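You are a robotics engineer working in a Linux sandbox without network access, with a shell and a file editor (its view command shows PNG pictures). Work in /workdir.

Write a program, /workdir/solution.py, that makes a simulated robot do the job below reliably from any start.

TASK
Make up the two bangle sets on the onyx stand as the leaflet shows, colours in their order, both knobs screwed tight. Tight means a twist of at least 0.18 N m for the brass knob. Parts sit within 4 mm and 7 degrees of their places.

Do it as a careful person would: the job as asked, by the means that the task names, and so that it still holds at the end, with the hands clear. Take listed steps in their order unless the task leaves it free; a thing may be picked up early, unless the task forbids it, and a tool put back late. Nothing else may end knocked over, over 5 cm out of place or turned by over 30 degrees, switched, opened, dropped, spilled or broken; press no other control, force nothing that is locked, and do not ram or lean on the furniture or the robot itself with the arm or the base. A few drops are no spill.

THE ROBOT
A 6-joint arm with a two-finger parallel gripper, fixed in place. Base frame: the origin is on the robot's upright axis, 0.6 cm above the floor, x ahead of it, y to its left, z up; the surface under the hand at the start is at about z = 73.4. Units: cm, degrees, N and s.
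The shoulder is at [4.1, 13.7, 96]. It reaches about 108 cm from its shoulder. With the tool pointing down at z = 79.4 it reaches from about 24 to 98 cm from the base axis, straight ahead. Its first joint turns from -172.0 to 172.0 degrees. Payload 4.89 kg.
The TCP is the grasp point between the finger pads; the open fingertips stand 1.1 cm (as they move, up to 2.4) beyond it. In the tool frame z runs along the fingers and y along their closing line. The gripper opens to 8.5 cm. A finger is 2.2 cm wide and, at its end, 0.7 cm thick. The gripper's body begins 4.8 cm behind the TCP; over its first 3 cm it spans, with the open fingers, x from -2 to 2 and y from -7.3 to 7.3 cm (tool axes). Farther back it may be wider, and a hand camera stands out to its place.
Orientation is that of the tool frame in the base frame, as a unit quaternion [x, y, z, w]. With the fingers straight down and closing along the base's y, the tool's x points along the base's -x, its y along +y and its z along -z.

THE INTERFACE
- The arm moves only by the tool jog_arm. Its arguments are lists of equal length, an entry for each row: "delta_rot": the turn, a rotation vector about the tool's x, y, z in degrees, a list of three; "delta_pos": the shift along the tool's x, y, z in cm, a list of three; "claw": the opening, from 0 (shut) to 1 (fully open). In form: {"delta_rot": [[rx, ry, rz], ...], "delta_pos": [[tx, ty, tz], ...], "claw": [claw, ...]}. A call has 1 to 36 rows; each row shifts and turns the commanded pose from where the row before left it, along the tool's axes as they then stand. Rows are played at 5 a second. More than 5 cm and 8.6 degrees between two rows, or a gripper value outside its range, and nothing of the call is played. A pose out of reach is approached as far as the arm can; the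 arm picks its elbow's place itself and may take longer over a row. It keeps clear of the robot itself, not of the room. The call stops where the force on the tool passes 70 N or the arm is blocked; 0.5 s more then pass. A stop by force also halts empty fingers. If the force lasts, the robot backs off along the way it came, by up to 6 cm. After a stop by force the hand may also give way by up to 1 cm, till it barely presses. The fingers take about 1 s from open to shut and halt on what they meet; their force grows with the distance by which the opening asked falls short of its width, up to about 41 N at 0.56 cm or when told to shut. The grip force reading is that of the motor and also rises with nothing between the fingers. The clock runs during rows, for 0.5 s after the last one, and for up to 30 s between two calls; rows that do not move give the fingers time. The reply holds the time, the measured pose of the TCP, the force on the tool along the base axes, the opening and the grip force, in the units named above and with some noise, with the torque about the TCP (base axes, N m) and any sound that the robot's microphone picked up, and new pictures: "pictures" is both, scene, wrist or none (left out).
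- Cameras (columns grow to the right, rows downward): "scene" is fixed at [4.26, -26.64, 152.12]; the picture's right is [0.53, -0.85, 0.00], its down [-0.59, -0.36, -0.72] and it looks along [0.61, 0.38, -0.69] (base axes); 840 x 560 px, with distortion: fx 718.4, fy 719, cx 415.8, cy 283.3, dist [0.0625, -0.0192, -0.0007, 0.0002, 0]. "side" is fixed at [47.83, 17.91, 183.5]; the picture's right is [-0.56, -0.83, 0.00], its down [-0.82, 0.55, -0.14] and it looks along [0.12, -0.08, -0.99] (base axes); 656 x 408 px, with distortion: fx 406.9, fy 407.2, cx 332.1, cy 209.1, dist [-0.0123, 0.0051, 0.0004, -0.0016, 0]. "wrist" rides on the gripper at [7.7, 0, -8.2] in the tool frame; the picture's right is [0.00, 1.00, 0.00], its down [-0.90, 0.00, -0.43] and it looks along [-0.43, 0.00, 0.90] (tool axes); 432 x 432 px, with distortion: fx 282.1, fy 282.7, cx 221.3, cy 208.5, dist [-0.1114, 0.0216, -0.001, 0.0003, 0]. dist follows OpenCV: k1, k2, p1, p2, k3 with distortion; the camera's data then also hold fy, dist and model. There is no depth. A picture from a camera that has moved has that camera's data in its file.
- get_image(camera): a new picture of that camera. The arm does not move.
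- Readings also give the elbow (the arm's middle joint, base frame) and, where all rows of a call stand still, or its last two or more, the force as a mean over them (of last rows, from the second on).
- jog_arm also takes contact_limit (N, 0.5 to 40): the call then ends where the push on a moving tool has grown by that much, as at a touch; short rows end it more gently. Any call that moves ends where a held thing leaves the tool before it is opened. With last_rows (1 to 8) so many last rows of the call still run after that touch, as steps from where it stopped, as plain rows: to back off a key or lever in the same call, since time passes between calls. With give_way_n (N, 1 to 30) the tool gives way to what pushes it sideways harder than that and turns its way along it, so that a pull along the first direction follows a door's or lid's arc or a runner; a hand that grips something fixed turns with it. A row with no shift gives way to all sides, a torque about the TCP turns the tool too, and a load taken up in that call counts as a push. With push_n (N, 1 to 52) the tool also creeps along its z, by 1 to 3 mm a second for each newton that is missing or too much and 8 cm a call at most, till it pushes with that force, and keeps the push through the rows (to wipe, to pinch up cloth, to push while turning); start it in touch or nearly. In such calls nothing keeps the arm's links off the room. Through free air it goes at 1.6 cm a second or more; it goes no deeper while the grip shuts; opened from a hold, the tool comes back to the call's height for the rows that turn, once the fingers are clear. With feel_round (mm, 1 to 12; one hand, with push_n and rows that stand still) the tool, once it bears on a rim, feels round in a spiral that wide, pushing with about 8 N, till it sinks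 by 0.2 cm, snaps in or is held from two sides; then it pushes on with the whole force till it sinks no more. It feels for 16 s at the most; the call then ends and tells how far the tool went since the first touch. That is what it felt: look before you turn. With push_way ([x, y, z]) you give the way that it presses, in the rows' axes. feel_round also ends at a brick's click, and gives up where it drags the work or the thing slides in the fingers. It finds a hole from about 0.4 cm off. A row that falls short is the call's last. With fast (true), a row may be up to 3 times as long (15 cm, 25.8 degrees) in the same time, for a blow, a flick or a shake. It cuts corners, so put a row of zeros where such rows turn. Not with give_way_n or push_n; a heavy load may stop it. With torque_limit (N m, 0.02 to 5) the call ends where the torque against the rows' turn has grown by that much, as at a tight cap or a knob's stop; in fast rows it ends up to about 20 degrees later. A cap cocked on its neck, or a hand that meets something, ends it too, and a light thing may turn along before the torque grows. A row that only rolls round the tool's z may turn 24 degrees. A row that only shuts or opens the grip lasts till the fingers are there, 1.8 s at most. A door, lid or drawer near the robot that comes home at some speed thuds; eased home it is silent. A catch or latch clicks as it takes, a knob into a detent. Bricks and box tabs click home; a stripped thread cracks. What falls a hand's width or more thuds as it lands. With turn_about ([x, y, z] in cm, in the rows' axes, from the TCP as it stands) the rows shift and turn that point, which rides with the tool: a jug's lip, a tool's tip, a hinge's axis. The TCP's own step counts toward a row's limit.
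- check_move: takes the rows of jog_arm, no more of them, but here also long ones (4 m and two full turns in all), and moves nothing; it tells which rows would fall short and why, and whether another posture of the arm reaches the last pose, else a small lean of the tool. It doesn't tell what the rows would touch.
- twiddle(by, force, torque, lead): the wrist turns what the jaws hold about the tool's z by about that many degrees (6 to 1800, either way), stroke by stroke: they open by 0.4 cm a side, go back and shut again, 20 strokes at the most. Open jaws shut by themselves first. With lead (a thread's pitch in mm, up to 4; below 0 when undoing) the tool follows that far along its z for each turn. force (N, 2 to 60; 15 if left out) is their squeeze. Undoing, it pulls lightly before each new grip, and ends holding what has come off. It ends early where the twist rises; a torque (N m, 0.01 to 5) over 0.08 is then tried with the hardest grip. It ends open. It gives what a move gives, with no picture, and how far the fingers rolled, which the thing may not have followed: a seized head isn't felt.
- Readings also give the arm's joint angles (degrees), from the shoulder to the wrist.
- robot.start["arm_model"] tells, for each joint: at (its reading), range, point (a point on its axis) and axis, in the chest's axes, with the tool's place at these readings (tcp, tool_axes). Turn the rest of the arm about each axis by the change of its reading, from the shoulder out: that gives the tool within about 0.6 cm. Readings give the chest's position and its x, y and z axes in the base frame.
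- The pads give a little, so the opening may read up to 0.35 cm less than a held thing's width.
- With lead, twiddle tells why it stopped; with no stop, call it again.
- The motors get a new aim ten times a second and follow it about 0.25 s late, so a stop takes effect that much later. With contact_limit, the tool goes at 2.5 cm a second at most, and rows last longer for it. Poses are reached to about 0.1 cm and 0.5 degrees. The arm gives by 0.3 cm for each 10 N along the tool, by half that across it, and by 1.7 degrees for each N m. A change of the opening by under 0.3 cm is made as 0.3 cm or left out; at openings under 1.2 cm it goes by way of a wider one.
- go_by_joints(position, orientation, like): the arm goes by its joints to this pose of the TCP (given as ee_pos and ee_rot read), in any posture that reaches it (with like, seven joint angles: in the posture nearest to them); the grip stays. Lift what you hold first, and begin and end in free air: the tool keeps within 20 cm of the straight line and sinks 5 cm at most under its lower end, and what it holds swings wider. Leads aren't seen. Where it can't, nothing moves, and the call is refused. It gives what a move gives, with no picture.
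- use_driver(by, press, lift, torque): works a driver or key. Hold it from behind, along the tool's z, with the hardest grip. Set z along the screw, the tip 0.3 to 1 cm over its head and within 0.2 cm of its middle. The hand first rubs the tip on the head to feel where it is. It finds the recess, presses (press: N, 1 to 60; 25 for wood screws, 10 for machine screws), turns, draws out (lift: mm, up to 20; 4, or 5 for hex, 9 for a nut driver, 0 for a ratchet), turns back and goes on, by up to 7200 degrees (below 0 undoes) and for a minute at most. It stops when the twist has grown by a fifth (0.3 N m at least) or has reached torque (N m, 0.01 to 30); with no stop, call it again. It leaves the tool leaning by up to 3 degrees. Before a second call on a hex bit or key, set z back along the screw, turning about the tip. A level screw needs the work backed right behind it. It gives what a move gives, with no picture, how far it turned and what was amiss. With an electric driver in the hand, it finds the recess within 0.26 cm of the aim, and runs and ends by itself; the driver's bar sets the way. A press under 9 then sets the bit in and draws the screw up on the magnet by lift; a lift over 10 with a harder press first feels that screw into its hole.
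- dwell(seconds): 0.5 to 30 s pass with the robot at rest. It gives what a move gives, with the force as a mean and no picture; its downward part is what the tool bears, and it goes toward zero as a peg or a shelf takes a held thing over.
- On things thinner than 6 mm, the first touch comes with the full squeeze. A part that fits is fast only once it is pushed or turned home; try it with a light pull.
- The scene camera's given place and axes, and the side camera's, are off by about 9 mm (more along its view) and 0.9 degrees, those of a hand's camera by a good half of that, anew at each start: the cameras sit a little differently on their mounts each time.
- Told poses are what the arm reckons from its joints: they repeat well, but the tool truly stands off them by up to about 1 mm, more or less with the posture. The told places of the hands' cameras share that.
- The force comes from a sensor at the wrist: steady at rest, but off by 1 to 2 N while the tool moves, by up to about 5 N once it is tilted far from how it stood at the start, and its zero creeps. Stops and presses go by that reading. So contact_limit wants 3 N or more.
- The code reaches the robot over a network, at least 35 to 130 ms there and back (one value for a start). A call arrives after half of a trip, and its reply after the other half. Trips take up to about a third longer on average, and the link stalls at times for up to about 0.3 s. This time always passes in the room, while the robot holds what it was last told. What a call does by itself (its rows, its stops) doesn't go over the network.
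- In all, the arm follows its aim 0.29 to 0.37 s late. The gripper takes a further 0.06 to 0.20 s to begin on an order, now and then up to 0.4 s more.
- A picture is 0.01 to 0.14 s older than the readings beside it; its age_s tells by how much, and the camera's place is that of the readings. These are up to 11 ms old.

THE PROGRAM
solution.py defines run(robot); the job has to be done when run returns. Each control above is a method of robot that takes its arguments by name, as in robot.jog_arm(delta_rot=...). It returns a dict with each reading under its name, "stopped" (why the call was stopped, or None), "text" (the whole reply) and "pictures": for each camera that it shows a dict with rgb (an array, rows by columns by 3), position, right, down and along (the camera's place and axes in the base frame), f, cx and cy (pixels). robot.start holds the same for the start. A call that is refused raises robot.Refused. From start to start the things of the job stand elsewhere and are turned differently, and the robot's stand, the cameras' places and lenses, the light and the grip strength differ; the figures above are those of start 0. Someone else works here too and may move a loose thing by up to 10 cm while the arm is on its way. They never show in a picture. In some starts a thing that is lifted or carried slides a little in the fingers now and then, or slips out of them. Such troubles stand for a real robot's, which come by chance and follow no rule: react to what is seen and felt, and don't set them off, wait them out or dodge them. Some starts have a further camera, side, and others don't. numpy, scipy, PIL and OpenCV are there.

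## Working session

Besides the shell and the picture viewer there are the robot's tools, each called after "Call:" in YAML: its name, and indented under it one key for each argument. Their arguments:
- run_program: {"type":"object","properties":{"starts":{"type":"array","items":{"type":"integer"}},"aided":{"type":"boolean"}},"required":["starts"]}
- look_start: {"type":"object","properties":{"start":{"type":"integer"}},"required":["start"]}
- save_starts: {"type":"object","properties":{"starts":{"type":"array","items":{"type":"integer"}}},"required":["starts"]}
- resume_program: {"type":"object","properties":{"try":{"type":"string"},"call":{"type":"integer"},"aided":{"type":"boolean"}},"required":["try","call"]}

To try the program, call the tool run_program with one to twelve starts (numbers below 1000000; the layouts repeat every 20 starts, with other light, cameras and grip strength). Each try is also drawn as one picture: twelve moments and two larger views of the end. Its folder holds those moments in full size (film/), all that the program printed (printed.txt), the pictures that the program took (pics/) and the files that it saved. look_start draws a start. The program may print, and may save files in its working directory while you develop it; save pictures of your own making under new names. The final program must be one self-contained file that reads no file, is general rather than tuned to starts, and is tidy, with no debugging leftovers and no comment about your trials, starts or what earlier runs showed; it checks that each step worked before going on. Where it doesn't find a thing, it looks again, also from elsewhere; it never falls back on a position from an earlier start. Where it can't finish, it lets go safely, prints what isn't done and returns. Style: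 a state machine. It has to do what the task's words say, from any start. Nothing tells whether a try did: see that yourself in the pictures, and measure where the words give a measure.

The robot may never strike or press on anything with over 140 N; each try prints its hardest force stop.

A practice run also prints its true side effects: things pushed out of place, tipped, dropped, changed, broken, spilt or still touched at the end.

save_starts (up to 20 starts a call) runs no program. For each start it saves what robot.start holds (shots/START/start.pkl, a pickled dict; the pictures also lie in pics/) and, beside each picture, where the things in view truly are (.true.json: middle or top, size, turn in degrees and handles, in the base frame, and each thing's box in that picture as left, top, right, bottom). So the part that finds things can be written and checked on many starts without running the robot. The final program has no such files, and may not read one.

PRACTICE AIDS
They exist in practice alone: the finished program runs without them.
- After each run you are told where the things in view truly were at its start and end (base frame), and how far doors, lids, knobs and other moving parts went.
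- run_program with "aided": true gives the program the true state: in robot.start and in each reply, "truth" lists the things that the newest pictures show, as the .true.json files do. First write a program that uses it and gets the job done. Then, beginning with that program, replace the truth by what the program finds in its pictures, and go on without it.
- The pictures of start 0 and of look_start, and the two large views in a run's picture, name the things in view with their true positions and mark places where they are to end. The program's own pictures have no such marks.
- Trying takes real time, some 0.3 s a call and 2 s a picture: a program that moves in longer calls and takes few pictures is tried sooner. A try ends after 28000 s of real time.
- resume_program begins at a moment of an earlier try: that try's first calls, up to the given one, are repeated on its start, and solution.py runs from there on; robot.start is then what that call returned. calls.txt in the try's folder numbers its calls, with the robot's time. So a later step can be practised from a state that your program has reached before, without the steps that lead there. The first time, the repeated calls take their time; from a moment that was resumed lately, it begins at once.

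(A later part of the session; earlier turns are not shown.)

Call:
run_program:
  starts: [11,12,15,16]
  aided: true

```text
start 11: the program ran to its end; ended at 1942 s after 1054 calls; force stops 0; side effects: none; picture: runs/012_start11/film.png
truly, at the start (base frame, cm): onyx bangle stand middle [55.2, -40.5, 80.9], turned -125.0 degrees; velvet roll middle [73.4, -41.6, 79.1], turned -98.0 degrees; gold stone bangle middle [69.6, -11.7, 75.3], turned 138.0 degrees; red stone bangle middle [54.1, -22.9, 75.1], turned 152.0 degrees; white stone bangle middle [60.6, -10.1, 75.1], turned -31.0 degrees; white stone bangle middle [89.7, -30.9, 75.1], turned -83.0 degrees; red stone bangle middle [42.0, -32.0, 75.1], turned 98.0 degrees; gold stone bangle middle [67.5, -21.9, 75.3], turned 71.0 degrees; velvet roll middle [49.7, -68.4, 79.1], turned 165.0 degrees; blue stone bangle middle [27.9, -50.7, 75.3], turned 47.0 degrees; pink stone bangle middle [30.4, -65.2, 75.1], turned -110.0 degrees; green stone bangle middle [38.4, -44.6, 75.1], turned 48.0 degrees; green stone bangle middle [23.1, -58.8, 75.1], turned -136.0 degrees; pink stone bangle middle [64.3, -51.3, 75.1], turned -141.0 degrees; blue stone bangle middle [54.4, -61.3, 75.3], turned -61.0 degrees; brass knob middle [79.4, -20.3, 75.8], turned 36.0 degrees
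truly, at the end (base frame, cm): onyx bangle stand middle [55.1, -40.5, 80.9], turned -125.0 degrees; velvet roll middle [58.4, -35.7, 81.5], turned -61.0 degrees; gold stone bangle middle [58.5, -35.8, 77.7], turned 118.0 degrees; red stone bangle middle [58.5, -35.8, 79.1], turned -129.0 degrees; white stone bangle middle [58.5, -35.9, 81.6], turned -57.0 degrees; white stone bangle middle [58.5, -35.9, 80.4], turned -88.0 degrees; red stone bangle middle [58.5, -35.8, 82.8], turned -88.0 degrees; gold stone bangle middle [58.5, -35.9, 84.3], turned 96.0 degrees; velvet roll middle [51.8, -45.3, 81.5], turned -118.0 degrees; blue stone bangle middle [51.8, -45.2, 84.3], turned 153.0 degrees; pink stone bangle middle [51.8, -45.3, 82.8], turned -94.0 degrees; green stone bangle middle [51.8, -45.4, 80.4], turned 7.0 degrees; green stone bangle middle [51.8, -45.3, 81.6], turned -130.0 degrees; pink stone bangle middle [51.8, -45.3, 79.1], turned -124.0 degrees; blue stone bangle middle [51.8, -45.2, 77.7], turned -36.0 degrees; brass knob middle [74.5, -53.4, 75.8], turned 73.0 degrees
FIT: DROPPED 14
FIT: DROPPED 15
PICK: the knob is not in the fingers
PICK: the fingers met something beside the knob
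PICK: the hand met something over the knob
PICK: the fingers met something beside the knob
PICK: the fingers met something beside the knob
PICK: the hand met something over the knob
PICK: the hand met something over the knob
PICK: there is no knob under the hand
PICK: the fingers met something beside the knob
PICK: the knob is not in the fingers
PICK: the fingers met something beside the knob
PICK: the hand met something over the knob
PICK: there is no knob under the hand
Not done: knob at 9.2 cm on the right post

start 12: the program ran to its end; ended at 2374 s after 1236 calls; force stops 0; side effects: none; picture: runs/012_start12/film.png
truly, at the start (base frame, cm): onyx bangle stand middle [57.2, -34.4, 80.9], turned -146.0 degrees; velvet roll middle [72.9, -9.5, 79.1], turned -60.0 degrees; gold stone bangle middle [87.4, -30.0, 75.3], turned -88.0 degrees; red stone bangle middle [65.3, -18.4, 75.2], turned 32.0 degrees; white stone bangle middle [86.5, -18.7, 75.1], turned -90.0 degrees; white stone bangle middle [51.8, -20.0, 75.1], turned -167.0 degrees; red stone bangle middle [79.3, -4.7, 75.2], turned -34.0 degrees; gold stone bangle middle [61.7, -10.6, 75.3], turned -124.0 degrees; velvet roll middle [18.9, -45.0, 79.1], turned -167.0 degrees; blue stone bangle middle [34.3, -48.4, 75.3], turned -60.0 degrees; pink stone bangle middle [31.5, -39.1, 75.2], turned -11.0 degrees; green stone bangle middle [38.0, -23.9, 75.1], turned 123.0 degrees; green stone bangle middle [67.1, -44.3, 75.1], turned 16.0 degrees; pink stone bangle middle [42.2, -31.3, 75.2], turned -147.0 degrees; blue stone bangle middle [38.0, -62.8, 75.3], turned 162.0 degrees; brass knob middle [76.0, -24.5, 75.8], turned 27.0 degrees
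truly, at the end (base frame, cm): onyx bangle stand middle [57.1, -34.4, 80.9], turned -146.0 degrees; velvet roll middle [62.0, -31.1, 81.5], turned -97.0 degrees; gold stone bangle middle [62.1, -31.1, 77.7], turned -80.0 degrees; red stone bangle middle [62.2, -31.1, 79.1], turned 37.0 degrees; white stone bangle middle [62.0, -31.1, 81.6], turned -123.0 degrees; white stone bangle middle [62.1, -31.1, 80.4], turned 57.0 degrees; red stone bangle middle [62.0, -31.1, 82.8], turned -85.0 degrees; gold stone bangle middle [62.0, -31.1, 84.3], turned -140.0 degrees; velvet roll middle [52.3, -37.7, 81.5], turned -164.0 degrees; blue stone bangle middle [52.3, -37.8, 77.7], turned -43.0 degrees; pink stone bangle middle [52.3, -37.8, 79.1], turned 43.0 degrees; green stone bangle middle [52.2, -37.7, 80.4], turned -110.0 degrees; green stone bangle middle [52.3, -37.6, 81.6], turned 56.0 degrees; pink stone bangle middle [52.2, -37.8, 82.8], turned 175.0 degrees; blue stone bangle middle [52.3, -37.8, 84.3], turned -174.0 degrees; brass knob middle [62.0, -31.1, 87.4], turned -125.0 degrees
FIT: DROPPED 14
PICK: the knob is not in the fingers
PICK: the knob is not in the fingers
PICK: the knob is not in the fingers
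PICK: the knob is not in the fingers
APPROACH: the knob is not where it was seen
FIT: DROPPED 15
PICK: the fingers met something beside the knob
PICK: there is no knob under the hand
PICK: there is no knob under the hand
PICK: there is no knob under the hand
PICK: the fingers met something beside the knob
PICK: there is no knob under the hand
PICK: there is no knob under the hand
PICK: there is no knob under the hand
PICK: there is no knob under the hand
PICK: there is no knob under the hand
PICK: there is no knob under the hand
PICK: there is no knob under the hand
PICK: there is no knob under the hand
Not done: knob at 9.2 cm on the right post

start 15: the program ran to its end; ended at 1482 s after 699 calls; force stops 0; side effects: none; picture: runs/012_start15/film.png
truly, at the start (base frame, cm): onyx bangle stand middle [58.6, -48.4, 80.1], turned -50.0 degrees; velvet roll middle [89.1, -47.7, 78.3], turned -112.0 degrees; gold stone bangle middle [67.0, -23.4, 74.5], turned 17.0 degrees; red stone bangle middle [48.8, -23.9, 74.3], turned -61.0 degrees; white stone bangle middle [82.3, -22.3, 74.3], turned 10.0 degrees; white stone bangle middle [58.0, -28.6, 74.3], turned -173.0 degrees; red stone bangle middle [72.7, -14.8, 74.3], turned 154.0 degrees; gold stone bangle middle [64.8, -36.9, 74.5], turned 69.0 degrees; velvet roll middle [28.6, -59.6, 78.3], turned -87.0 degrees; blue stone bangle middle [45.9, -35.3, 74.5], turned -100.0 degrees; pink stone bangle middle [32.4, -47.5, 74.3], turned -159.0 degrees; green stone bangle middle [21.7, -53.7, 74.3], turned 25.0 degrees; green stone bangle middle [31.3, -73.5, 74.3], turned 167.0 degrees; pink stone bangle middle [21.7, -67.8, 74.3], turned -156.0 degrees; blue stone bangle middle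 [47.8, -60.1, 74.5], turned 93.0 degrees; brass knob middle [72.8, -43.7, 75.0], turned -59.0 degrees
truly, at the end (base frame, cm): onyx bangle stand middle [58.6, -48.3, 80.1], turned -50.0 degrees; velvet roll middle [54.8, -43.8, 80.7], turned 129.0 degrees; gold stone bangle middle [54.7, -43.8, 83.4], turned -89.0 degrees; red stone bangle middle [54.8, -43.8, 78.3], turned -170.0 degrees; white stone bangle middle [54.9, -43.8, 80.7], turned 151.0 degrees; white stone bangle middle [54.7, -43.8, 79.5], turned 104.0 degrees; red stone bangle middle [54.9, -43.8, 82.0], turned 22.0 degrees; gold stone bangle middle [54.8, -43.8, 76.9], turned 45.0 degrees; velvet roll middle [62.4, -52.7, 80.7], turned -146.0 degrees; blue stone bangle middle [62.2, -52.7, 76.9], turned -123.0 degrees; pink stone bangle middle [62.5, -52.6, 78.3], turned -104.0 degrees; green stone bangle middle [62.5, -52.8, 79.5], turned -88.0 degrees; green stone bangle middle [62.4, -52.7, 80.7], turned 108.0 degrees; pink stone bangle middle [62.3, -52.8, 82.0], turned 152.0 degrees; blue stone bangle middle [62.3, -52.8, 83.4], turned 18.0 degrees; brass knob middle [54.8, -43.9, 86.6], turned -167.0 degrees
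FIT: DROPPED 14
FIT: stopped in row 5: the held thing left the tool; the commanded pose is now the measured one
FIT: DROPPED 15
PICK: the fingers met something beside the knob
APPROACH: the knob is not where it was seen
FIT: stopped in row 4: the held thing left the tool; the commanded pose is now the measured one

start 16: the program ran to its end; ended at 1309 s after 620 calls; force stops 0; side effects: none; picture: runs/012_start16/film.png
truly, at the start (base frame, cm): onyx bangle stand middle [49.9, -45.8, 80.8], turned -146.0 degrees; velvet roll middle [69.8, -42.1, 79.0], turned 154.0 degrees; gold stone bangle middle [63.2, -31.0, 75.2], turned 56.0 degrees; red stone bangle middle [41.7, -31.8, 75.1], turned 98.0 degrees; white stone bangle middle [74.4, -31.3, 75.0], turned 17.0 degrees; white stone bangle middle [68.5, -12.3, 75.0], turned -167.0 degrees; red stone bangle middle [58.5, -19.8, 75.1], turned -16.0 degrees; gold stone bangle middle [82.7, -26.6, 75.2], turned 47.0 degrees; velvet roll middle [64.7, -52.6, 79.0], turned -23.0 degrees; blue stone bangle middle [41.9, -69.1, 75.2], turned -45.0 degrees; pink stone bangle middle [33.2, -35.2, 75.1], turned -48.0 degrees; green stone bangle middle [23.0, -47.3, 75.0], turned 123.0 degrees; green stone bangle middle [14.9, -50.0, 75.0], turned -167.0 degrees; pink stone bangle middle [33.9, -59.2, 75.1], turned -48.0 degrees; blue stone bangle middle [28.4, -70.5, 75.2], turned 113.0 degrees; brass knob middle [48.2, -59.5, 75.7], turned 133.0 degrees
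truly, at the end (base frame, cm): onyx bangle stand middle [50.0, -45.8, 80.8], turned -146.0 degrees; velvet roll middle [54.8, -42.6, 81.4], turned 156.0 degrees; gold stone bangle middle [54.8, -42.6, 84.2], turned 55.0 degrees; red stone bangle middle [54.8, -42.6, 82.7], turned 99.0 degrees; white stone bangle middle [55.0, -42.5, 80.3], turned -4.0 degrees; white stone bangle middle [54.8, -42.6, 81.5], turned -124.0 degrees; red stone bangle middle [54.8, -42.6, 79.0], turned -24.0 degrees; gold stone bangle middle [54.8, -42.6, 77.6], turned -7.0 degrees; velvet roll middle [45.1, -49.1, 81.4], turned -11.0 degrees; blue stone bangle middle [45.2, -49.1, 77.6], turned -31.0 degrees; pink stone bangle middle [45.0, -49.1, 82.7], turned 130.0 degrees; green stone bangle middle [45.0, -49.1, 81.5], turned -148.0 degrees; green stone bangle middle [45.0, -49.1, 80.3], turned 174.0 degrees; pink stone bangle middle [45.0, -49.2, 79.0], turned -29.0 degrees; blue stone bangle middle [45.0, -49.1, 84.2], turned 140.0 degrees; brass knob middle [45.2, -49.0, 87.3], turned 108.0 degrees
FIT: DROPPED 14
FIT: DROPPED 15
```

```bash
cd /workdir/dev && cat build.sh && wc -l p[0-9]*.py && cat p0_head.py p1_arm.py p2_view.py
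```

```text
cd /workdir/dev; cat p[0-9]*.py > sol.py; if [ $# -gt 0 ]; then cat sol.py "$@" > ../solution.py; fi
   15 p0_head.py
  207 p1_arm.py
  103 p2_view.py
  171 p3_stand.py
  165 p4_parts.py
  150 p5_spot.py
  169 p6_table.py
  419 p7_job.py
 1399 total
"""Make up the two bangle sets on the onyx stand and screw both knobs tight.

Lengths are in cm, angles in degrees, and places in the robot's base frame.
"""
from dataclasses import dataclass
from enum import Enum, auto
from functools import cached_property

import cv2
import numpy as np
from scipy import ndimage
from scipy.optimize import least_squares
from scipy.spatial.transform import Rotation

UP = np.array([0.0, 0.0, 1.0])


# ---------------------------------------------------------------- geometry

def unit(vector):
    vector = np.asarray(vector, float)
    return vector / np.maximum(np.linalg.norm(vector, axis=-1, keepdims=True), 1e-9)


def heading(degrees):
    """The level unit vector at that angle from the base's x."""
    return np.array([np.cos(np.radians(degrees)), np.sin(np.radians(degrees)), 0.0])


def bearing(vector):
    return np.degrees(np.arctan2(vector[1], vector[0]))


def wrap(degrees):
    return (degrees + 180.0) % 360.0 - 180.0


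def at_height(point, z):
    return np.array([point[0], point[1], z])


def apart(first, second):
    """The distance between two points as seen from above."""
    return np.hypot(first[0] - second[0], first[1] - second[1])


def angle_between(first, second):
    return np.degrees(np.arccos(np.clip(unit(first) @ unit(second), -1, 1)))


def tipping(axis):
    """The shortest turn that takes the upright direction to this axis."""
    about = np.cross(UP, axis)
    angle = np.arctan2(np.linalg.norm(about), axis[2])
    return Rotation.from_rotvec(unit(about + [1e-8, 0, 0]) * angle)


def hand_turn(yaw, back=UP):
    """The tool's orientation with its wrist toward `back` and its camera looking along yaw."""
    return tipping(back) * Rotation.from_euler("z", yaw, degrees=True) * Rotation.from_quat([0, 1, 0, 0])


def leaning(toward, degrees):
    """The upright direction, tipped by so many degrees toward a bearing."""
    return UP * np.cos(np.radians(degrees)) + heading(toward) * np.sin(np.radians(degrees))


def fingertip_reach(gap):
    """How far the fingertips stand beyond the TCP at an opening."""
    return np.interp(gap, [0, 2.6, 4.7, 5.8, 7.2, 8.5], [2.43, 2.41, 2.18, 1.95, 1.58, 1.12])


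# --------------------------------------------------------------------- arm

class Setback(Exception):
    """A step did not work; the job looks again and retries it."""


class Arm:
    """Moves the tool between poses, and knows what it can reach."""

    FULL_OPENING = 8.5

    def __init__(self, robot):
        self.robot = robot
        self.opening = self.FULL_OPENING
        self.note(robot.start)
        self.aim_pos, self.aim_rot = self.pos, self.rot
        model = robot.start["arm_model"]
        point, across = np.array(model["point"]), np.array(model["axis"][1])
        self.shoulder = point[0] + robot.start["chest position"]
        self.upper_arm = np.linalg.norm(np.cross(point[3] - point[1], across))
        self.forearm = np.linalg.norm(np.cross(point[4] - point[3], across))
        self.wrist_offset = (point[6] - point[0]) @ across
        self.wrist_link = (point[5] - point[6]) @ model["axis"][5]
        self.tool_length = (model["tcp"] - point[5]) @ model["axis"][6]
        self.roll_limit = model["range"][6][1] - 3.0

    def note(self, reply):
        self.reply = reply
        self.pos = np.array(reply["ee_pos"], float)
        self.rot = Rotation.from_quat(reply["ee_rot"])
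        self.gap = reply["finger_gap"]
        self.at_rest = False

    def rest(self):
        """Let the arm come to rest."""
        if not self.at_rest:
            self.note(self.robot.dwell(seconds=0.5))
            self.at_rest = True

    def swing(self, pos, back=UP):
        """The first joint's angle at a pose, which is also the yaw with an unrolled wrist."""
        wrist = pos + self.tool_length * back - self.shoulder
        ratio = self.wrist_offset / max(np.hypot(wrist[0], wrist[1]), self.wrist_offset)
        return bearing(wrist) - np.degrees(np.arcsin(ratio))

    def yaw_and_back(self, pos, rot):
        """The arguments of hand_turn for a pose, with the yaw inside the wrist's range."""
        back = -rot.apply(UP)
        yaw = bearing(-(tipping(back).inv() * rot).apply([1, 0, 0]))
        swing = self.swing(pos, back)
        return swing + wrap(yaw - swing), back

    def links(self, pos, rot):
        """The line from the elbow to the back of the tool, or None for a pose out of reach."""
        back = -rot.apply(UP)
        across = heading(self.swing(pos, back) + 90)
        inward = unit(np.cross(back, across))
        behind_tool = pos + self.tool_length * back
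        outer_wrist = behind_tool + self.wrist_link * inward
        inner_wrist = outer_wrist - self.wrist_offset * across
        span = np.linalg.norm(inner_wrist - self.shoulder)
        rolled_too_far = rot.apply([1, 0, 0]) @ inward < np.cos(np.radians(self.roll_limit))
        if rolled_too_far or not 18 < span < self.upper_arm + self.forearm - 0.5:
            return None
        along = (span ** 2 + self.upper_arm ** 2 - self.forearm ** 2) / (2 * span)
        line = (inner_wrist - self.shoulder) / span
        elbow = self.shoulder + along * line + np.sqrt(self.upper_arm ** 2 - along ** 2) * np.cross(line, across)
        return np.array([elbow, inner_wrist, outer_wrist, behind_tool])

    def within_reach(self, pos, rot):
        """The place itself, or else the nearest one toward the robot that the arm reaches."""
        inward = heading(bearing(self.shoulder - pos))
        for pull in np.arange(0.0, 60.0, 0.5):
            if self.links(pos + pull * inward, rot) is not None:
                return pos + pull * inward
        return pos

    def _waypoints(self, pos, rot, step):
        yaw0, back0 = self.yaw_and_back(self.aim_pos, self.aim_rot)
        yaw1, back1 = self.yaw_and_back(pos, rot)
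        turn = abs(yaw1 - yaw0) + 1.5 * angle_between(back0, back1)
        count = int(np.ceil(max(np.linalg.norm(pos - self.aim_pos) / step, turn / 8.0, 1)))
        return [(self.aim_pos + t * (pos - self.aim_pos),
                 hand_turn(yaw0 + t * (yaw1 - yaw0), unit(back0 + t * (back1 - back0))))
                for t in np.linspace(0, 1, count + 1)]

    def move(self, pos, rot=None, step=4.5, touch=None):
        """Go straight to a pose. Tells whether a push of `touch` newtons ended the move."""
        poses = self._waypoints(np.asarray(pos, float), self.aim_rot if rot is None else rot, step)
        limit = {} if touch is None else {"contact_limit": touch}
        for first in range(0, len(poses) - 1, 36):
            rows = list(zip(poses[first:first + 36], poses[first + 1:]))
            self.note(self.robot.jog_arm(
                delta_pos=[r0.inv().apply(p1 - p0).tolist() for (p0, r0), (p1, _) in rows],
                delta_rot=[(r0.inv() * r1).as_rotvec(degrees=True).tolist() for (_, r0), (_, r1) in rows],
                claw=[self.opening / self.FULL_OPENING] * len(rows), **limit))
            why = self.reply["stopped"]
            if why and "as much as was asked" in why:
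                line = unit(pos - self.aim_pos)
                self.aim_pos = self.aim_pos + line * ((self.pos - self.aim_pos) @ line)
                return True
            self.aim_pos, self.aim_rot = rows[-1][1]
            if why or np.linalg.norm(self.pos - self.aim_pos) > 2.0:
                self.aim_pos, self.aim_rot = self.pos, self.rot
                raise Setback(why or "the arm fell short of its aim")
        return False

    def settle(self, pos):
        """Nudge the tool until its measured place is over this one."""
        for _ in range(3):
            if apart(pos, self.pos) < 0.06:
                break
            self.move(self.aim_pos + at_height(pos - self.pos, 0), step=0.5)

    def move_to_height(self, z, **options):
        return self.move(at_height(self.aim_pos, z), **options)

    def rise(self, z, step=4.5):
        """Go up to at least this height, drawing in where the reach ends."""
        while self.aim_pos[2] < z - 0.05:
            goal = at_height(self.aim_pos, z)
            if self.links(goal, self.aim_rot) is None:
                goal = self.within_reach(at_height(goal, min(z, self.aim_pos[2] + 6)), self.aim_rot)
            self.move(goal, step=step)

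    def travel(self, pos, rot, clear_z, step=4.5):
        """Go to above a place, at a height that clears the work."""
        self.rise(clear_z, step)
        self.move(self.within_reach(at_height(pos, max(pos[2], clear_z)), rot), rot, step)
        self.rest()
        # The rows are relative, so the reckoned aim is drawn toward the measured pose.
        self.aim_pos = self.pos
        self.aim_rot = Rotation.from_rotvec(0.3 * (self.rot * self.aim_rot.inv()).as_rotvec()) * self.aim_rot

    def set_opening(self, opening):
        """Work the fingers with the arm at rest."""
        self.opening = min(opening, self.FULL_OPENING)
        self.note(self.robot.jog_arm(delta_pos=[[0, 0, 0]], delta_rot=[[0, 0, 0]],
                                     claw=[self.opening / self.FULL_OPENING]))

    def picture(self, camera="wrist"):
        """A picture taken once the arm has come to rest."""
        self.rest()
        return self.robot.get_image(camera=camera)["pictures"][camera]

    def screw(self, degrees, torque, lead):
        """Turn what is between the fingers. Tells whether the twist reached the torque."""
        self.note(self.robot.twiddle(by=degrees, force=20, torque=torque, lead=lead))
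        self.aim_pos, self.aim_rot, self.opening = self.pos, self.rot, self.gap
        return "torque asked" in (self.reply["stopped"] or "")


# ---------------------------------------------------------------- pictures

def finger_pieces(gap):
    """The corners of the convex pieces that make up both fingers, in the tool frame."""
    tip, half = fingertip_reach(gap), gap / 2
    pad = 1.1, [(half, tip), (half + 0.75, tip), (half + 1.4, tip - 0.8), (half + 2.2, tip - 3.8), (half, tip - 3.8)]
    linkage = 1.95, [(half + 0.2, tip - 3.8), (half + 3.3, tip - 4.4), (6.3 + gap / 8.5, -6.0), (0.7, -6.0)]
    return [np.array([[x, side * y, z] for y, z in section for x in (-depth, depth)])
            for side in (-1, 1) for depth, section in (pad, linkage)]


class View:
    """A picture with its camera's lens and pose. `mount` corrects the told pose."""

    def __init__(self, picture, mount=np.zeros(6)):
        self.rgb = np.asarray(picture["rgb"], np.float32)
        self.focal = np.array([picture["f"], picture.get("fy", picture["f"])])
        self.middle = np.array([picture["cx"], picture["cy"]])
        self.distortion = picture.get("dist", np.zeros(5))
        self.told_pos = np.array(picture["position"], float)
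        self.told_rot = Rotation.from_matrix(np.column_stack([picture[k] for k in ("right", "down", "along")]))
        self.clear = np.zeros(self.rgb.shape[:2], np.float32)
        self.clear[3:-3, 3:-3] = 1
        self.remount(mount)

    def remount(self, mount):
        self.pos = self.told_pos + self.told_rot.apply(mount[:3])
        self.axes = (self.told_rot * Rotation.from_rotvec(mount[3:], degrees=True)).as_matrix()

    def paint(self, mask, corners, value, margin):
        """Set a mask's pixels where a convex body appears, and for so many pixels round it."""
        hull = cv2.convexHull(np.round(self.project(corners)).astype(np.int32))
        cv2.fillConvexPoly(mask, hull, value)
        cv2.polylines(mask, [hull], True, value, 2 * margin + 1)

    def hide(self, corners):
        """Leave out of use what lies behind a convex body."""
        self.paint(self.clear, corners, 0, 3)

    @cached_property
    def white(self):
        """The colour of the lit table."""
        return np.percentile(self.rgb, 85, axis=(0, 1))

    @cached_property
    def plain(self):
        """A mask of the wide stretches without any edge, such as the bare table."""
        log = np.log(self.rgb + 20)
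        detail = blur(np.linalg.norm(blur(log, 1.2) - blur(log, 2.6), axis=-1), 1.6)
        busy = ndimage.binary_opening(detail > 0.01 + 1.5 * np.percentile(detail, 20), iterations=2)
        labels, _ = ndimage.label(~busy)
        return np.float32(~busy & (np.bincount(labels.ravel())[labels] > 3000))

    def rays(self, points):
        return (points - self.pos) @ self.axes

    def project(self, points):
        ray = self.rays(points)
        x, y = (np.clip(ray[..., k] / np.maximum(ray[..., 2], 1e-3), -9, 9) for k in (0, 1))
        k1, k2, p1, p2, k3 = self.distortion
        r = np.minimum(x * x + y * y, 2.0)
        radial = 1 + r * (k1 + r * (k2 + r * k3))
        return np.stack([x * radial + 2 * p1 * x * y + p2 * (r + 2 * x * x),
                         y * radial + 2 * p2 * x * y + p1 * (r + 2 * y * y)], -1) * self.focal + self.middle

    def ray_of(self, pixel):
        """The ray, in the camera's axes, that a pixel shows."""
        seen = ((pixel - self.middle) / self.focal).reshape(1, 1, 2)
        return np.append(cv2.undistortPoints(seen, np.eye(3), np.array(self.distortion, float)), 1.0)

    def on_level(self, rays, z):
        """Where rays, given in the camera's axes, meet a height."""
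        way = rays @ self.axes.T
        return self.pos + way * (z - self.pos[2]) / way[..., 2:]

    def colours(self, points):
        """The colours at these points, and which of them are in plain sight."""
        pixels = self.project(points)
        return sample(self.rgb, pixels), sample(self.clear, pixels) > 0.99


def sample(image, pixels):
    """An image's values at pixel places of any shape; zero outside it."""
    flat = np.ascontiguousarray(pixels, np.float32).reshape(1, -1, 2)
    values = [cv2.remap(image, flat[:, k:k + 30000], None, cv2.INTER_LINEAR) for k in range(0, flat.shape[1], 30000)]
    return np.concatenate(values, axis=1).reshape(pixels.shape[:-1] + image.shape[2:])


def blur(image, sigma):
    return cv2.GaussianBlur(np.asarray(image, np.float32), (0, 0), sigma)


def level_grid(middle, half_length, half_width, cell, yaw=0.0):
    """A level grid of points around a place, as rows by columns by 3."""
    along, across = (np.arange(-round(half / cell), round(half / cell) + 1) * cell for half in (half_length, half_width))
    return middle + along[None, :, None] * heading(yaw) + across[:, None, None] * heading(yaw + 90)


def vertex(before, peak, after):
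    """The fraction of a step by which a maximum lies off the middle one of three values."""
    return 0.5 * (before - after) / np.minimum(before - 2 * peak + after, -1e-9)
```

```bash
cd /workdir/dev && cat p3_stand.py p4_parts.py
```

```text
# ------------------------------------------------------------------- stand

SLAB_LENGTH, SLAB_WIDTH, SLAB_HEIGHT = 21.0, 10.2, 2.4
POST_OFFSET, POST_RADIUS, POST_HEIGHT = 5.8, 0.4, 10.4
VEIN_CELL = 0.08


def find_slab(view, near, reach):
    """The best match for the pale green slab around a place: its score, middle and yaw."""
    cell = 0.4
    grid = level_grid(near, reach, reach, cell)
    rgb, seen = view.colours(grid)
    seen &= np.linalg.norm(grid - near, axis=-1) < reach
    if seen.sum() < 500:
        return 0.0, near, 0.0
    log = np.log(rgb + 8)
    green = log @ [-1.5, 2.5, -1.0]
    bright = seen & (log[..., 1] >= np.percentile(log[seen][:, 1], 70))
    green -= np.median(green[bright])
    pale = log[..., 1] > np.median(log[bright][:, 1]) - 0.9
    onyx = np.float32(np.clip((green - 0.12) / 0.2, 0, 1) * (seen & pale & (green < 1.3)))
    best = 0.0, near, 0.0
    offsets = level_grid(np.zeros(3), 14, 14, cell)
    for yaw in np.arange(0.0, 180.0, 3.0):
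        outside = np.maximum(abs(offsets @ heading(yaw)) - SLAB_LENGTH / 2,
                             abs(offsets @ heading(yaw + 90)) - SLAB_WIDTH / 2)
        inner, border = outside <= 0, (outside > 0) & (outside < 2)
        score = cv2.filter2D(onyx, -1, inner / inner.sum() - border / border.sum(), borderType=cv2.BORDER_CONSTANT)
        if score.max() > best[0]:
            best = score.max(), grid.reshape(-1, 3)[score.argmax()], yaw
    return best


def match_veins(pattern, image, reach):
    """Pairs of (column, row) places at which two flattened views of the slab look alike."""
    half, search = 12, int(reach / VEIN_CELL)
    padded = np.pad(image, search)
    pairs = []
    for row in range(half + 18, pattern.shape[0] - half - 17, 12):
        for col in range(half + 18, pattern.shape[1] - half - 17, 12):
            patch = pattern[row - half:row + half + 1, col - half:col + half + 1]
            window = padded[row - half:row + half + 2 * search + 1, col - half:col + half + 2 * search + 1]
            likeness = cv2.matchTemplate(window, patch, cv2.TM_CCOEFF_NORMED)
            _, best, _, (x, y) = cv2.minMaxLoc(likeness)
            if 0.8 < best < 0.9999 and patch.std() > 0.01 and 0 < min(x, y) and max(x, y) < 2 * search:
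                pairs.append([(col, row), (col + x - search + vertex(*likeness[y, x - 1:x + 2]),
                                           row + y - search + vertex(*likeness[y - 1:y + 2, x]))])
    return np.array(pairs).reshape(-1, 2, 2)


class Stand:
    """The stand's pose (the middle of the slab's top, and its yaw), followed by its veins."""

    def __init__(self, middle, yaw):
        self.middle, self.yaw = middle, yaw
        self.pattern = None

    def post(self, index, height=0.0):
        """The point on a post's axis at a height over the slab."""
        return self.middle + POST_OFFSET * heading(self.yaw + 180 * index) + height * UP

    def outside(self, points):
        """How far points lie outside the slab, as seen from above."""
        offsets = points - self.middle
        return np.maximum(abs(offsets @ heading(self.yaw)) - SLAB_LENGTH / 2,
                          abs(offsets @ heading(self.yaw + 90)) - SLAB_WIDTH / 2)

    @property
    def corners(self):
        """The slab's eight corners."""
        return np.array([self.middle + along * heading(self.yaw) + across * heading(self.yaw + 90) - depth * UP
                         for along in (-SLAB_LENGTH / 2, SLAB_LENGTH / 2)
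                         for across in (-SLAB_WIDTH / 2, SLAB_WIDTH / 2) for depth in (0, SLAB_HEIGHT)])

    def grid(self):
        return level_grid(self.middle, SLAB_LENGTH / 2 + 1.2, SLAB_WIDTH / 2 + 1.2, VEIN_CELL, self.yaw)

    def cell_places(self, cells):
        return self.grid()[0, 0] + VEIN_CELL * cells @ [heading(self.yaw), heading(self.yaw + 90)]

    def veins(self, view):
        """The slab's top as seen from above, with light and shade taken out."""
        green = np.log(view.colours(self.grid())[0][..., 1] + 8)
        return np.clip(blur(green, 1.0) - blur(green, 4.0), -0.2, 0.2)

    def calibrate(self, views):
        """The correction of the hand camera's mount that makes these views of the slab agree."""
        mount = np.zeros(6)
        for reach in (4.5, 1.0, 0.4, 0.4):
            pattern, matches = self.veins(views[0]), []
            for view in views[1:]:
                places = self.cell_places(match_veins(pattern, self.veins(view), reach))
                if len(places) >= 12:
                    matches.append((view, views[0].rays(places[:, 0]), view.rays(places[:, 1])))
            if len(matches) < len(views) - 2:
                raise Setback("the stand's veins do not match between views")

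            def misses(values):
                for view in views:
                    view.remount(values)
                z = self.middle[2]
                return [(views[0].on_level(first, z) - view.on_level(second, z))[:, :2].ravel()
                        for view, first, second in matches]

            mount = least_squares(lambda values: np.concatenate(misses(values)), mount, loss="soft_l1", f_scale=0.02).x
            worst = max(np.median(abs(miss)) for miss in misses(mount))
            _, self.middle, yaw = find_slab(views[0], self.middle, 20)
            self.yaw += wrap(2 * (yaw - self.yaw)) / 2
        if worst > 0.1:
            raise Setback("the views of the stand disagree")
        return mount

    def learn(self, views):
        """Measure where the posts stand, and note how the veins lie between them."""
        found = []
        for index in (0, 1):
            foot = self.post(index)
            for reach, cell in ((1.6, 0.1), (0.15, 0.015)):
                feet = level_grid(foot, reach, reach, cell).reshape(-1, 3)
                foot = feet[np.argmax(sum(post_likeness(view, feet) for view in views))]
            found.append(foot)
        if abs(apart(*found) - 2 * POST_OFFSET) > 0.25:
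            raise Setback("the stand's posts were not found")
        self.middle, self.yaw = np.mean(found, axis=0), bearing(found[0] - found[1])
        self.pattern = np.median([self.veins(view) for view in views], axis=0)

    def follow(self, view):
        """Correct the pose from one view. Tells whether the stand is near where it was."""
        before = self.middle, self.yaw
        for reach, tolerance in ((1.6, 0.12), (0.3, 0.05)):
            places = self.cell_places(match_veins(self.pattern, self.veins(view), reach)) - self.middle
            old, new = (places[..., 0] + 1j * places[..., 1]).T
            agreeing = np.zeros(len(old), bool)
            for first in range(len(old)):
                second = (first + len(old) // 2) % len(old)
                turn = np.exp(1j * np.angle((new[second] - new[first]) * np.conj(old[second] - old[first])))
                near = abs(new - new[first] - turn * (old - old[first])) < tolerance
                agreeing = max(agreeing, near, key=np.sum)
            if agreeing.sum() < 8:
                self.middle, self.yaw = before
                return False
            old, new = old[agreeing], new[agreeing]
            angle = np.angle(np.vdot(old - old.mean(), new - new.mean()))
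            shift = new.mean() - np.exp(1j * angle) * old.mean()
            self.middle, self.yaw = self.middle + [shift.real, shift.imag, 0], self.yaw + np.degrees(angle)
        return True

    def find_again(self, view):
        """Look for the stand after it has been moved. Tells whether it was found."""
        before = self.middle, self.yaw
        _, middle, yaw = find_slab(view, self.middle, 28)
        for turn in (0, 180, -8, 172, 8, 188):
            self.middle, self.yaw = middle, yaw + turn
            if self.follow(view):
                return True
        self.middle, self.yaw = before
        return False


def post_likeness(view, feet):
    """How strongly a view shows the two edges of a post standing at each of these places."""
    sideways = unit(np.cross(feet - view.pos, UP))[:, None]
    axis = feet[:, None] + np.linspace(1.0, POST_HEIGHT - 1.4, 24)[:, None] * UP
    score = 0.0
    for side in (-1, 1):
        inner, seen = view.colours(axis + side * (POST_RADIUS - 0.08) * sideways)
        outer, _ = view.colours(axis + side * (POST_RADIUS + 0.08) * sideways)
        score += np.mean(seen * np.sqrt(np.linalg.norm(inner - outer, axis=-1)), axis=1)
    return score * min(apart(view.pos, feet.mean(axis=0)) / 8, 1)


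# ------------------------------------------------------------------- parts

SETS = (("gold", "red", "white", "white", "red", "gold"),
        ("blue", "pink", "green", "green", "pink", "blue"))
ROLL_RADIUS, ROLL_HEIGHT = 2.38, 9.2
BANGLE_HEIGHTS = {"gold": 1.6, "red": 1.3, "white": 1.2, "blue": 1.6, "pink": 1.3, "green": 1.2}

# Each part is a set of tubes round its axis: inner radius, outer radius, lower end, upper end.
TUBES = {"roll": [(0.0, ROLL_RADIUS, 0.0, 8.65), (0.0, 2.07, 8.65, ROLL_HEIGHT)],
         "knob": [(0.0, 2.75, 0.0, 0.12), (0.0, 1.48, 0.12, 2.05), (0.0, 0.7, 2.05, 2.6)],
         **{colour: [(2.56, 2.85, 0.0, height)] for colour, height in BANGLE_HEIGHTS.items()}}
SPOKES = np.array([heading(angle) for angle in range(0, 360, 6)])
LEVEL = np.eye(3)[:2]


def name_of(kind):
    return f"{kind} bangle" if kind in BANGLE_HEIGHTS else kind


@dataclass(eq=False)
class Part:
    """A roll, knob or bangle: the middle of its underside, its axis, and how well it was seen."""

    kind: str
    foot: np.ndarray
    axis: np.ndarray
    score: float = 0.0

    @property
    def name(self):
        return name_of(self.kind)

    @property
    def height(self):
        return TUBES[self.kind][-1][3]

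    @property
    def middle(self):
        return self.foot + self.axis * self.height / 2

    @property
    def corners(self):
        """Points whose hull holds the part."""
        spokes = tipping(self.axis).apply(SPOKES[::3])
        return np.concatenate([self.foot + outer * spokes + z * self.axis
                               for _, outer, low, high in TUBES[self.kind] for z in (low, high)])

    def moved(self, shift, turn=Rotation.identity()):
        """The part shifted, and turned about its middle."""
        axis = turn.apply(self.axis)
        return Part(self.kind, self.middle + shift - axis * self.height / 2, axis, self.score)

    def out_of(self, pos, rot):
        """The part in the base frame, from the frame of a tool at this pose."""
        return Part(self.kind, pos + rot.apply(self.foot), rot.apply(self.axis), self.score)

    def into(self, pos, rot):
        """The part in the frame of a tool at this pose."""
        return self.out_of(-rot.inv().apply(pos), rot.inv())

    def covers(self, eye, points):
        """Which lines of sight from the eye through these points meet the part."""
        start, way = eye - self.foot, points - eye
        start_z, way_z = start @ self.axis, way @ self.axis + 1e-9
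        a, b, c = np.sum(way * way, -1) - way_z ** 2 + 1e-6, way @ start - way_z * start_z, start @ start - start_z ** 2
        met = np.zeros(points.shape[:-1], bool)
        for inner, outer, low, high in TUBES[self.kind]:
            ends = np.sort([(low - start_z) / way_z, (high - start_z) / way_z], axis=0)
            steps = np.stack([np.clip(-b / a, *ends), *ends])
            squares = a * steps ** 2 + 2 * b * steps + c
            met |= (squares[0] <= outer ** 2) & (squares[1:].max(axis=0) >= inner ** 2)
        return met

    def outline(self, eye):
        """Points on the part's outline as seen from the eye, and the outward direction at each."""
        spokes = tipping(self.axis).apply(SPOKES)
        sideways = unit(np.cross(self.axis, eye - self.foot))
        toward = np.cross(sideways, self.axis)
        points, tangents = [], []
        for inner, outer, low, high in TUBES[self.kind]:
            for radius in filter(None, (inner, outer)):
                for z in (low, high):
                    points.append(self.foot + z * self.axis + radius * spokes)
                    tangents.append(np.cross(self.axis, spokes))
            share = outer / max((eye - self.foot) @ toward, 1e-6)
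            for side in (-1, 1) if share < 1 else ():
                flank = self.foot + outer * (share * toward + side * np.sqrt(1 - share ** 2) * sideways)
                points.append(flank + np.arange(low + 0.15, high, 0.3)[:, None] * self.axis)
                tangents.append(np.tile(self.axis, (len(points[-1]), 1)))
        points = np.concatenate(points)
        normals = unit(np.cross(np.concatenate(tangents), points - eye))
        side = self.covers(eye, points - 0.01 * normals).astype(int) - self.covers(eye, points + 0.01 * normals)
        return points[side != 0], (normals * side[:, None])[side != 0]


def pixel_normals(view, points, normals):
    """The outline's pixels, its outward directions in the picture, and the pixels per cm along them."""
    pixels = view.project(points)
    steps = (view.project(points + 0.01 * normals) - pixels) / 0.01
    return pixels, unit(steps), np.linalg.norm(steps, axis=-1)


def contrast(inner, outer):
    """How unlike two colours are, from 0 to 1, whatever the brightness of the light."""
    step = inner - outer
    grey = step.mean(axis=-1, keepdims=True)
    size = np.linalg.norm(2 * step - grey, axis=-1) / ((inner + outer).mean(axis=-1) + 40)
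    return size / (size + 0.15)


def best_fit(views, guesses, shifts, spread):
    """Of these guesses at each of these shifts, the one whose outline lies best on the pictures' edges."""
    fits = []
    for part in guesses:
        scores = 0.0
        for view in views:
            points, normals = part.outline(view.pos)
            _, outward, scale = pixel_normals(view, points, normals)
            outward = outward * np.maximum(spread * scale, 1.0)[:, None]
            pixels = view.project(points + shifts[:, None])
            seen = sample(view.clear, pixels)
            edges = contrast(sample(view.rgb, pixels - outward), sample(view.rgb, pixels + outward))
            scores += (edges * seen).sum(axis=1) / np.maximum(seen.sum(axis=1), 0.6 * len(points))
        fits.append(Part(part.kind, part.foot + shifts[scores.argmax()], part.axis, scores.max() / len(views)))
    return best_of(fits)


def best_of(parts):
    return max(parts, key=lambda part: part.score)


def refine(views, part, shifts, turns=()):
    """Draw the outline onto the nearest edges, free along `shifts` and about `turns`.

    The result's score is the share of the visible outline that lies on an edge.
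    """
    offsets = np.arange(-3.0, 3.01, 0.5)
    for width in (2.0, 1.5, 1.0, 1.0, 1.0):
        rows, misses, weights, hits = [], [], [], []
        for view in views:
            points, normals = part.outline(view.pos)
            pixels, outward, scale = pixel_normals(view, points, normals)
            seen = sample(view.clear, pixels) > 0.99
            line = pixels[:, None] + offsets[:, None] * outward[:, None]
            step = sample(view.rgb, line - 0.7 * outward[:, None]) - sample(view.rgb, line + 0.7 * outward[:, None])
            edge = np.linalg.norm(2 * step - step.mean(axis=-1, keepdims=True), axis=-1)
            peaks = edge[:, 1:-1] * (edge[:, 1:-1] >= np.maximum(edge[:, :-2], edge[:, 2:]))
            at = 1 + np.argmax(peaks / (1 + (offsets[1:-1] / width / 1.5) ** 2), axis=1)
            before, peak, after = (edge[np.arange(len(at)), at + k] for k in (-1, 0, 1))
            miss = offsets[at] + 0.5 * np.clip(vertex(before, peak, after), -1, 1)
            strength = peak / (sample(view.rgb, pixels).mean(axis=-1) + 20)
            moves = [normals @ way for way in shifts] + [np.cross(points - part.middle, normals) @ way for way in turns]
            rows.append(np.column_stack(moves) * scale[:, None])
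            misses.append(miss)
            weights.append(seen * strength / (strength + 0.3) / np.sqrt(1 + (miss / width * 1.5) ** 2))
            hits.append(np.sum(seen * (abs(miss) < 1.0) * (strength > 0.15)) / max(seen.sum(), 0.5 * len(seen)))
        rows, misses, weights = map(np.concatenate, (rows, misses, weights))
        rows = rows * weights[:, None]
        change = np.linalg.solve(rows.T @ rows + 20 * np.eye(rows.shape[1]), rows.T @ (misses * weights))
        part = part.moved(change[:len(shifts)] @ shifts,
                          Rotation.from_rotvec(change[len(shifts):] @ np.reshape(turns, (-1, 3))))
    part.score = np.mean(hits)
    return part
```

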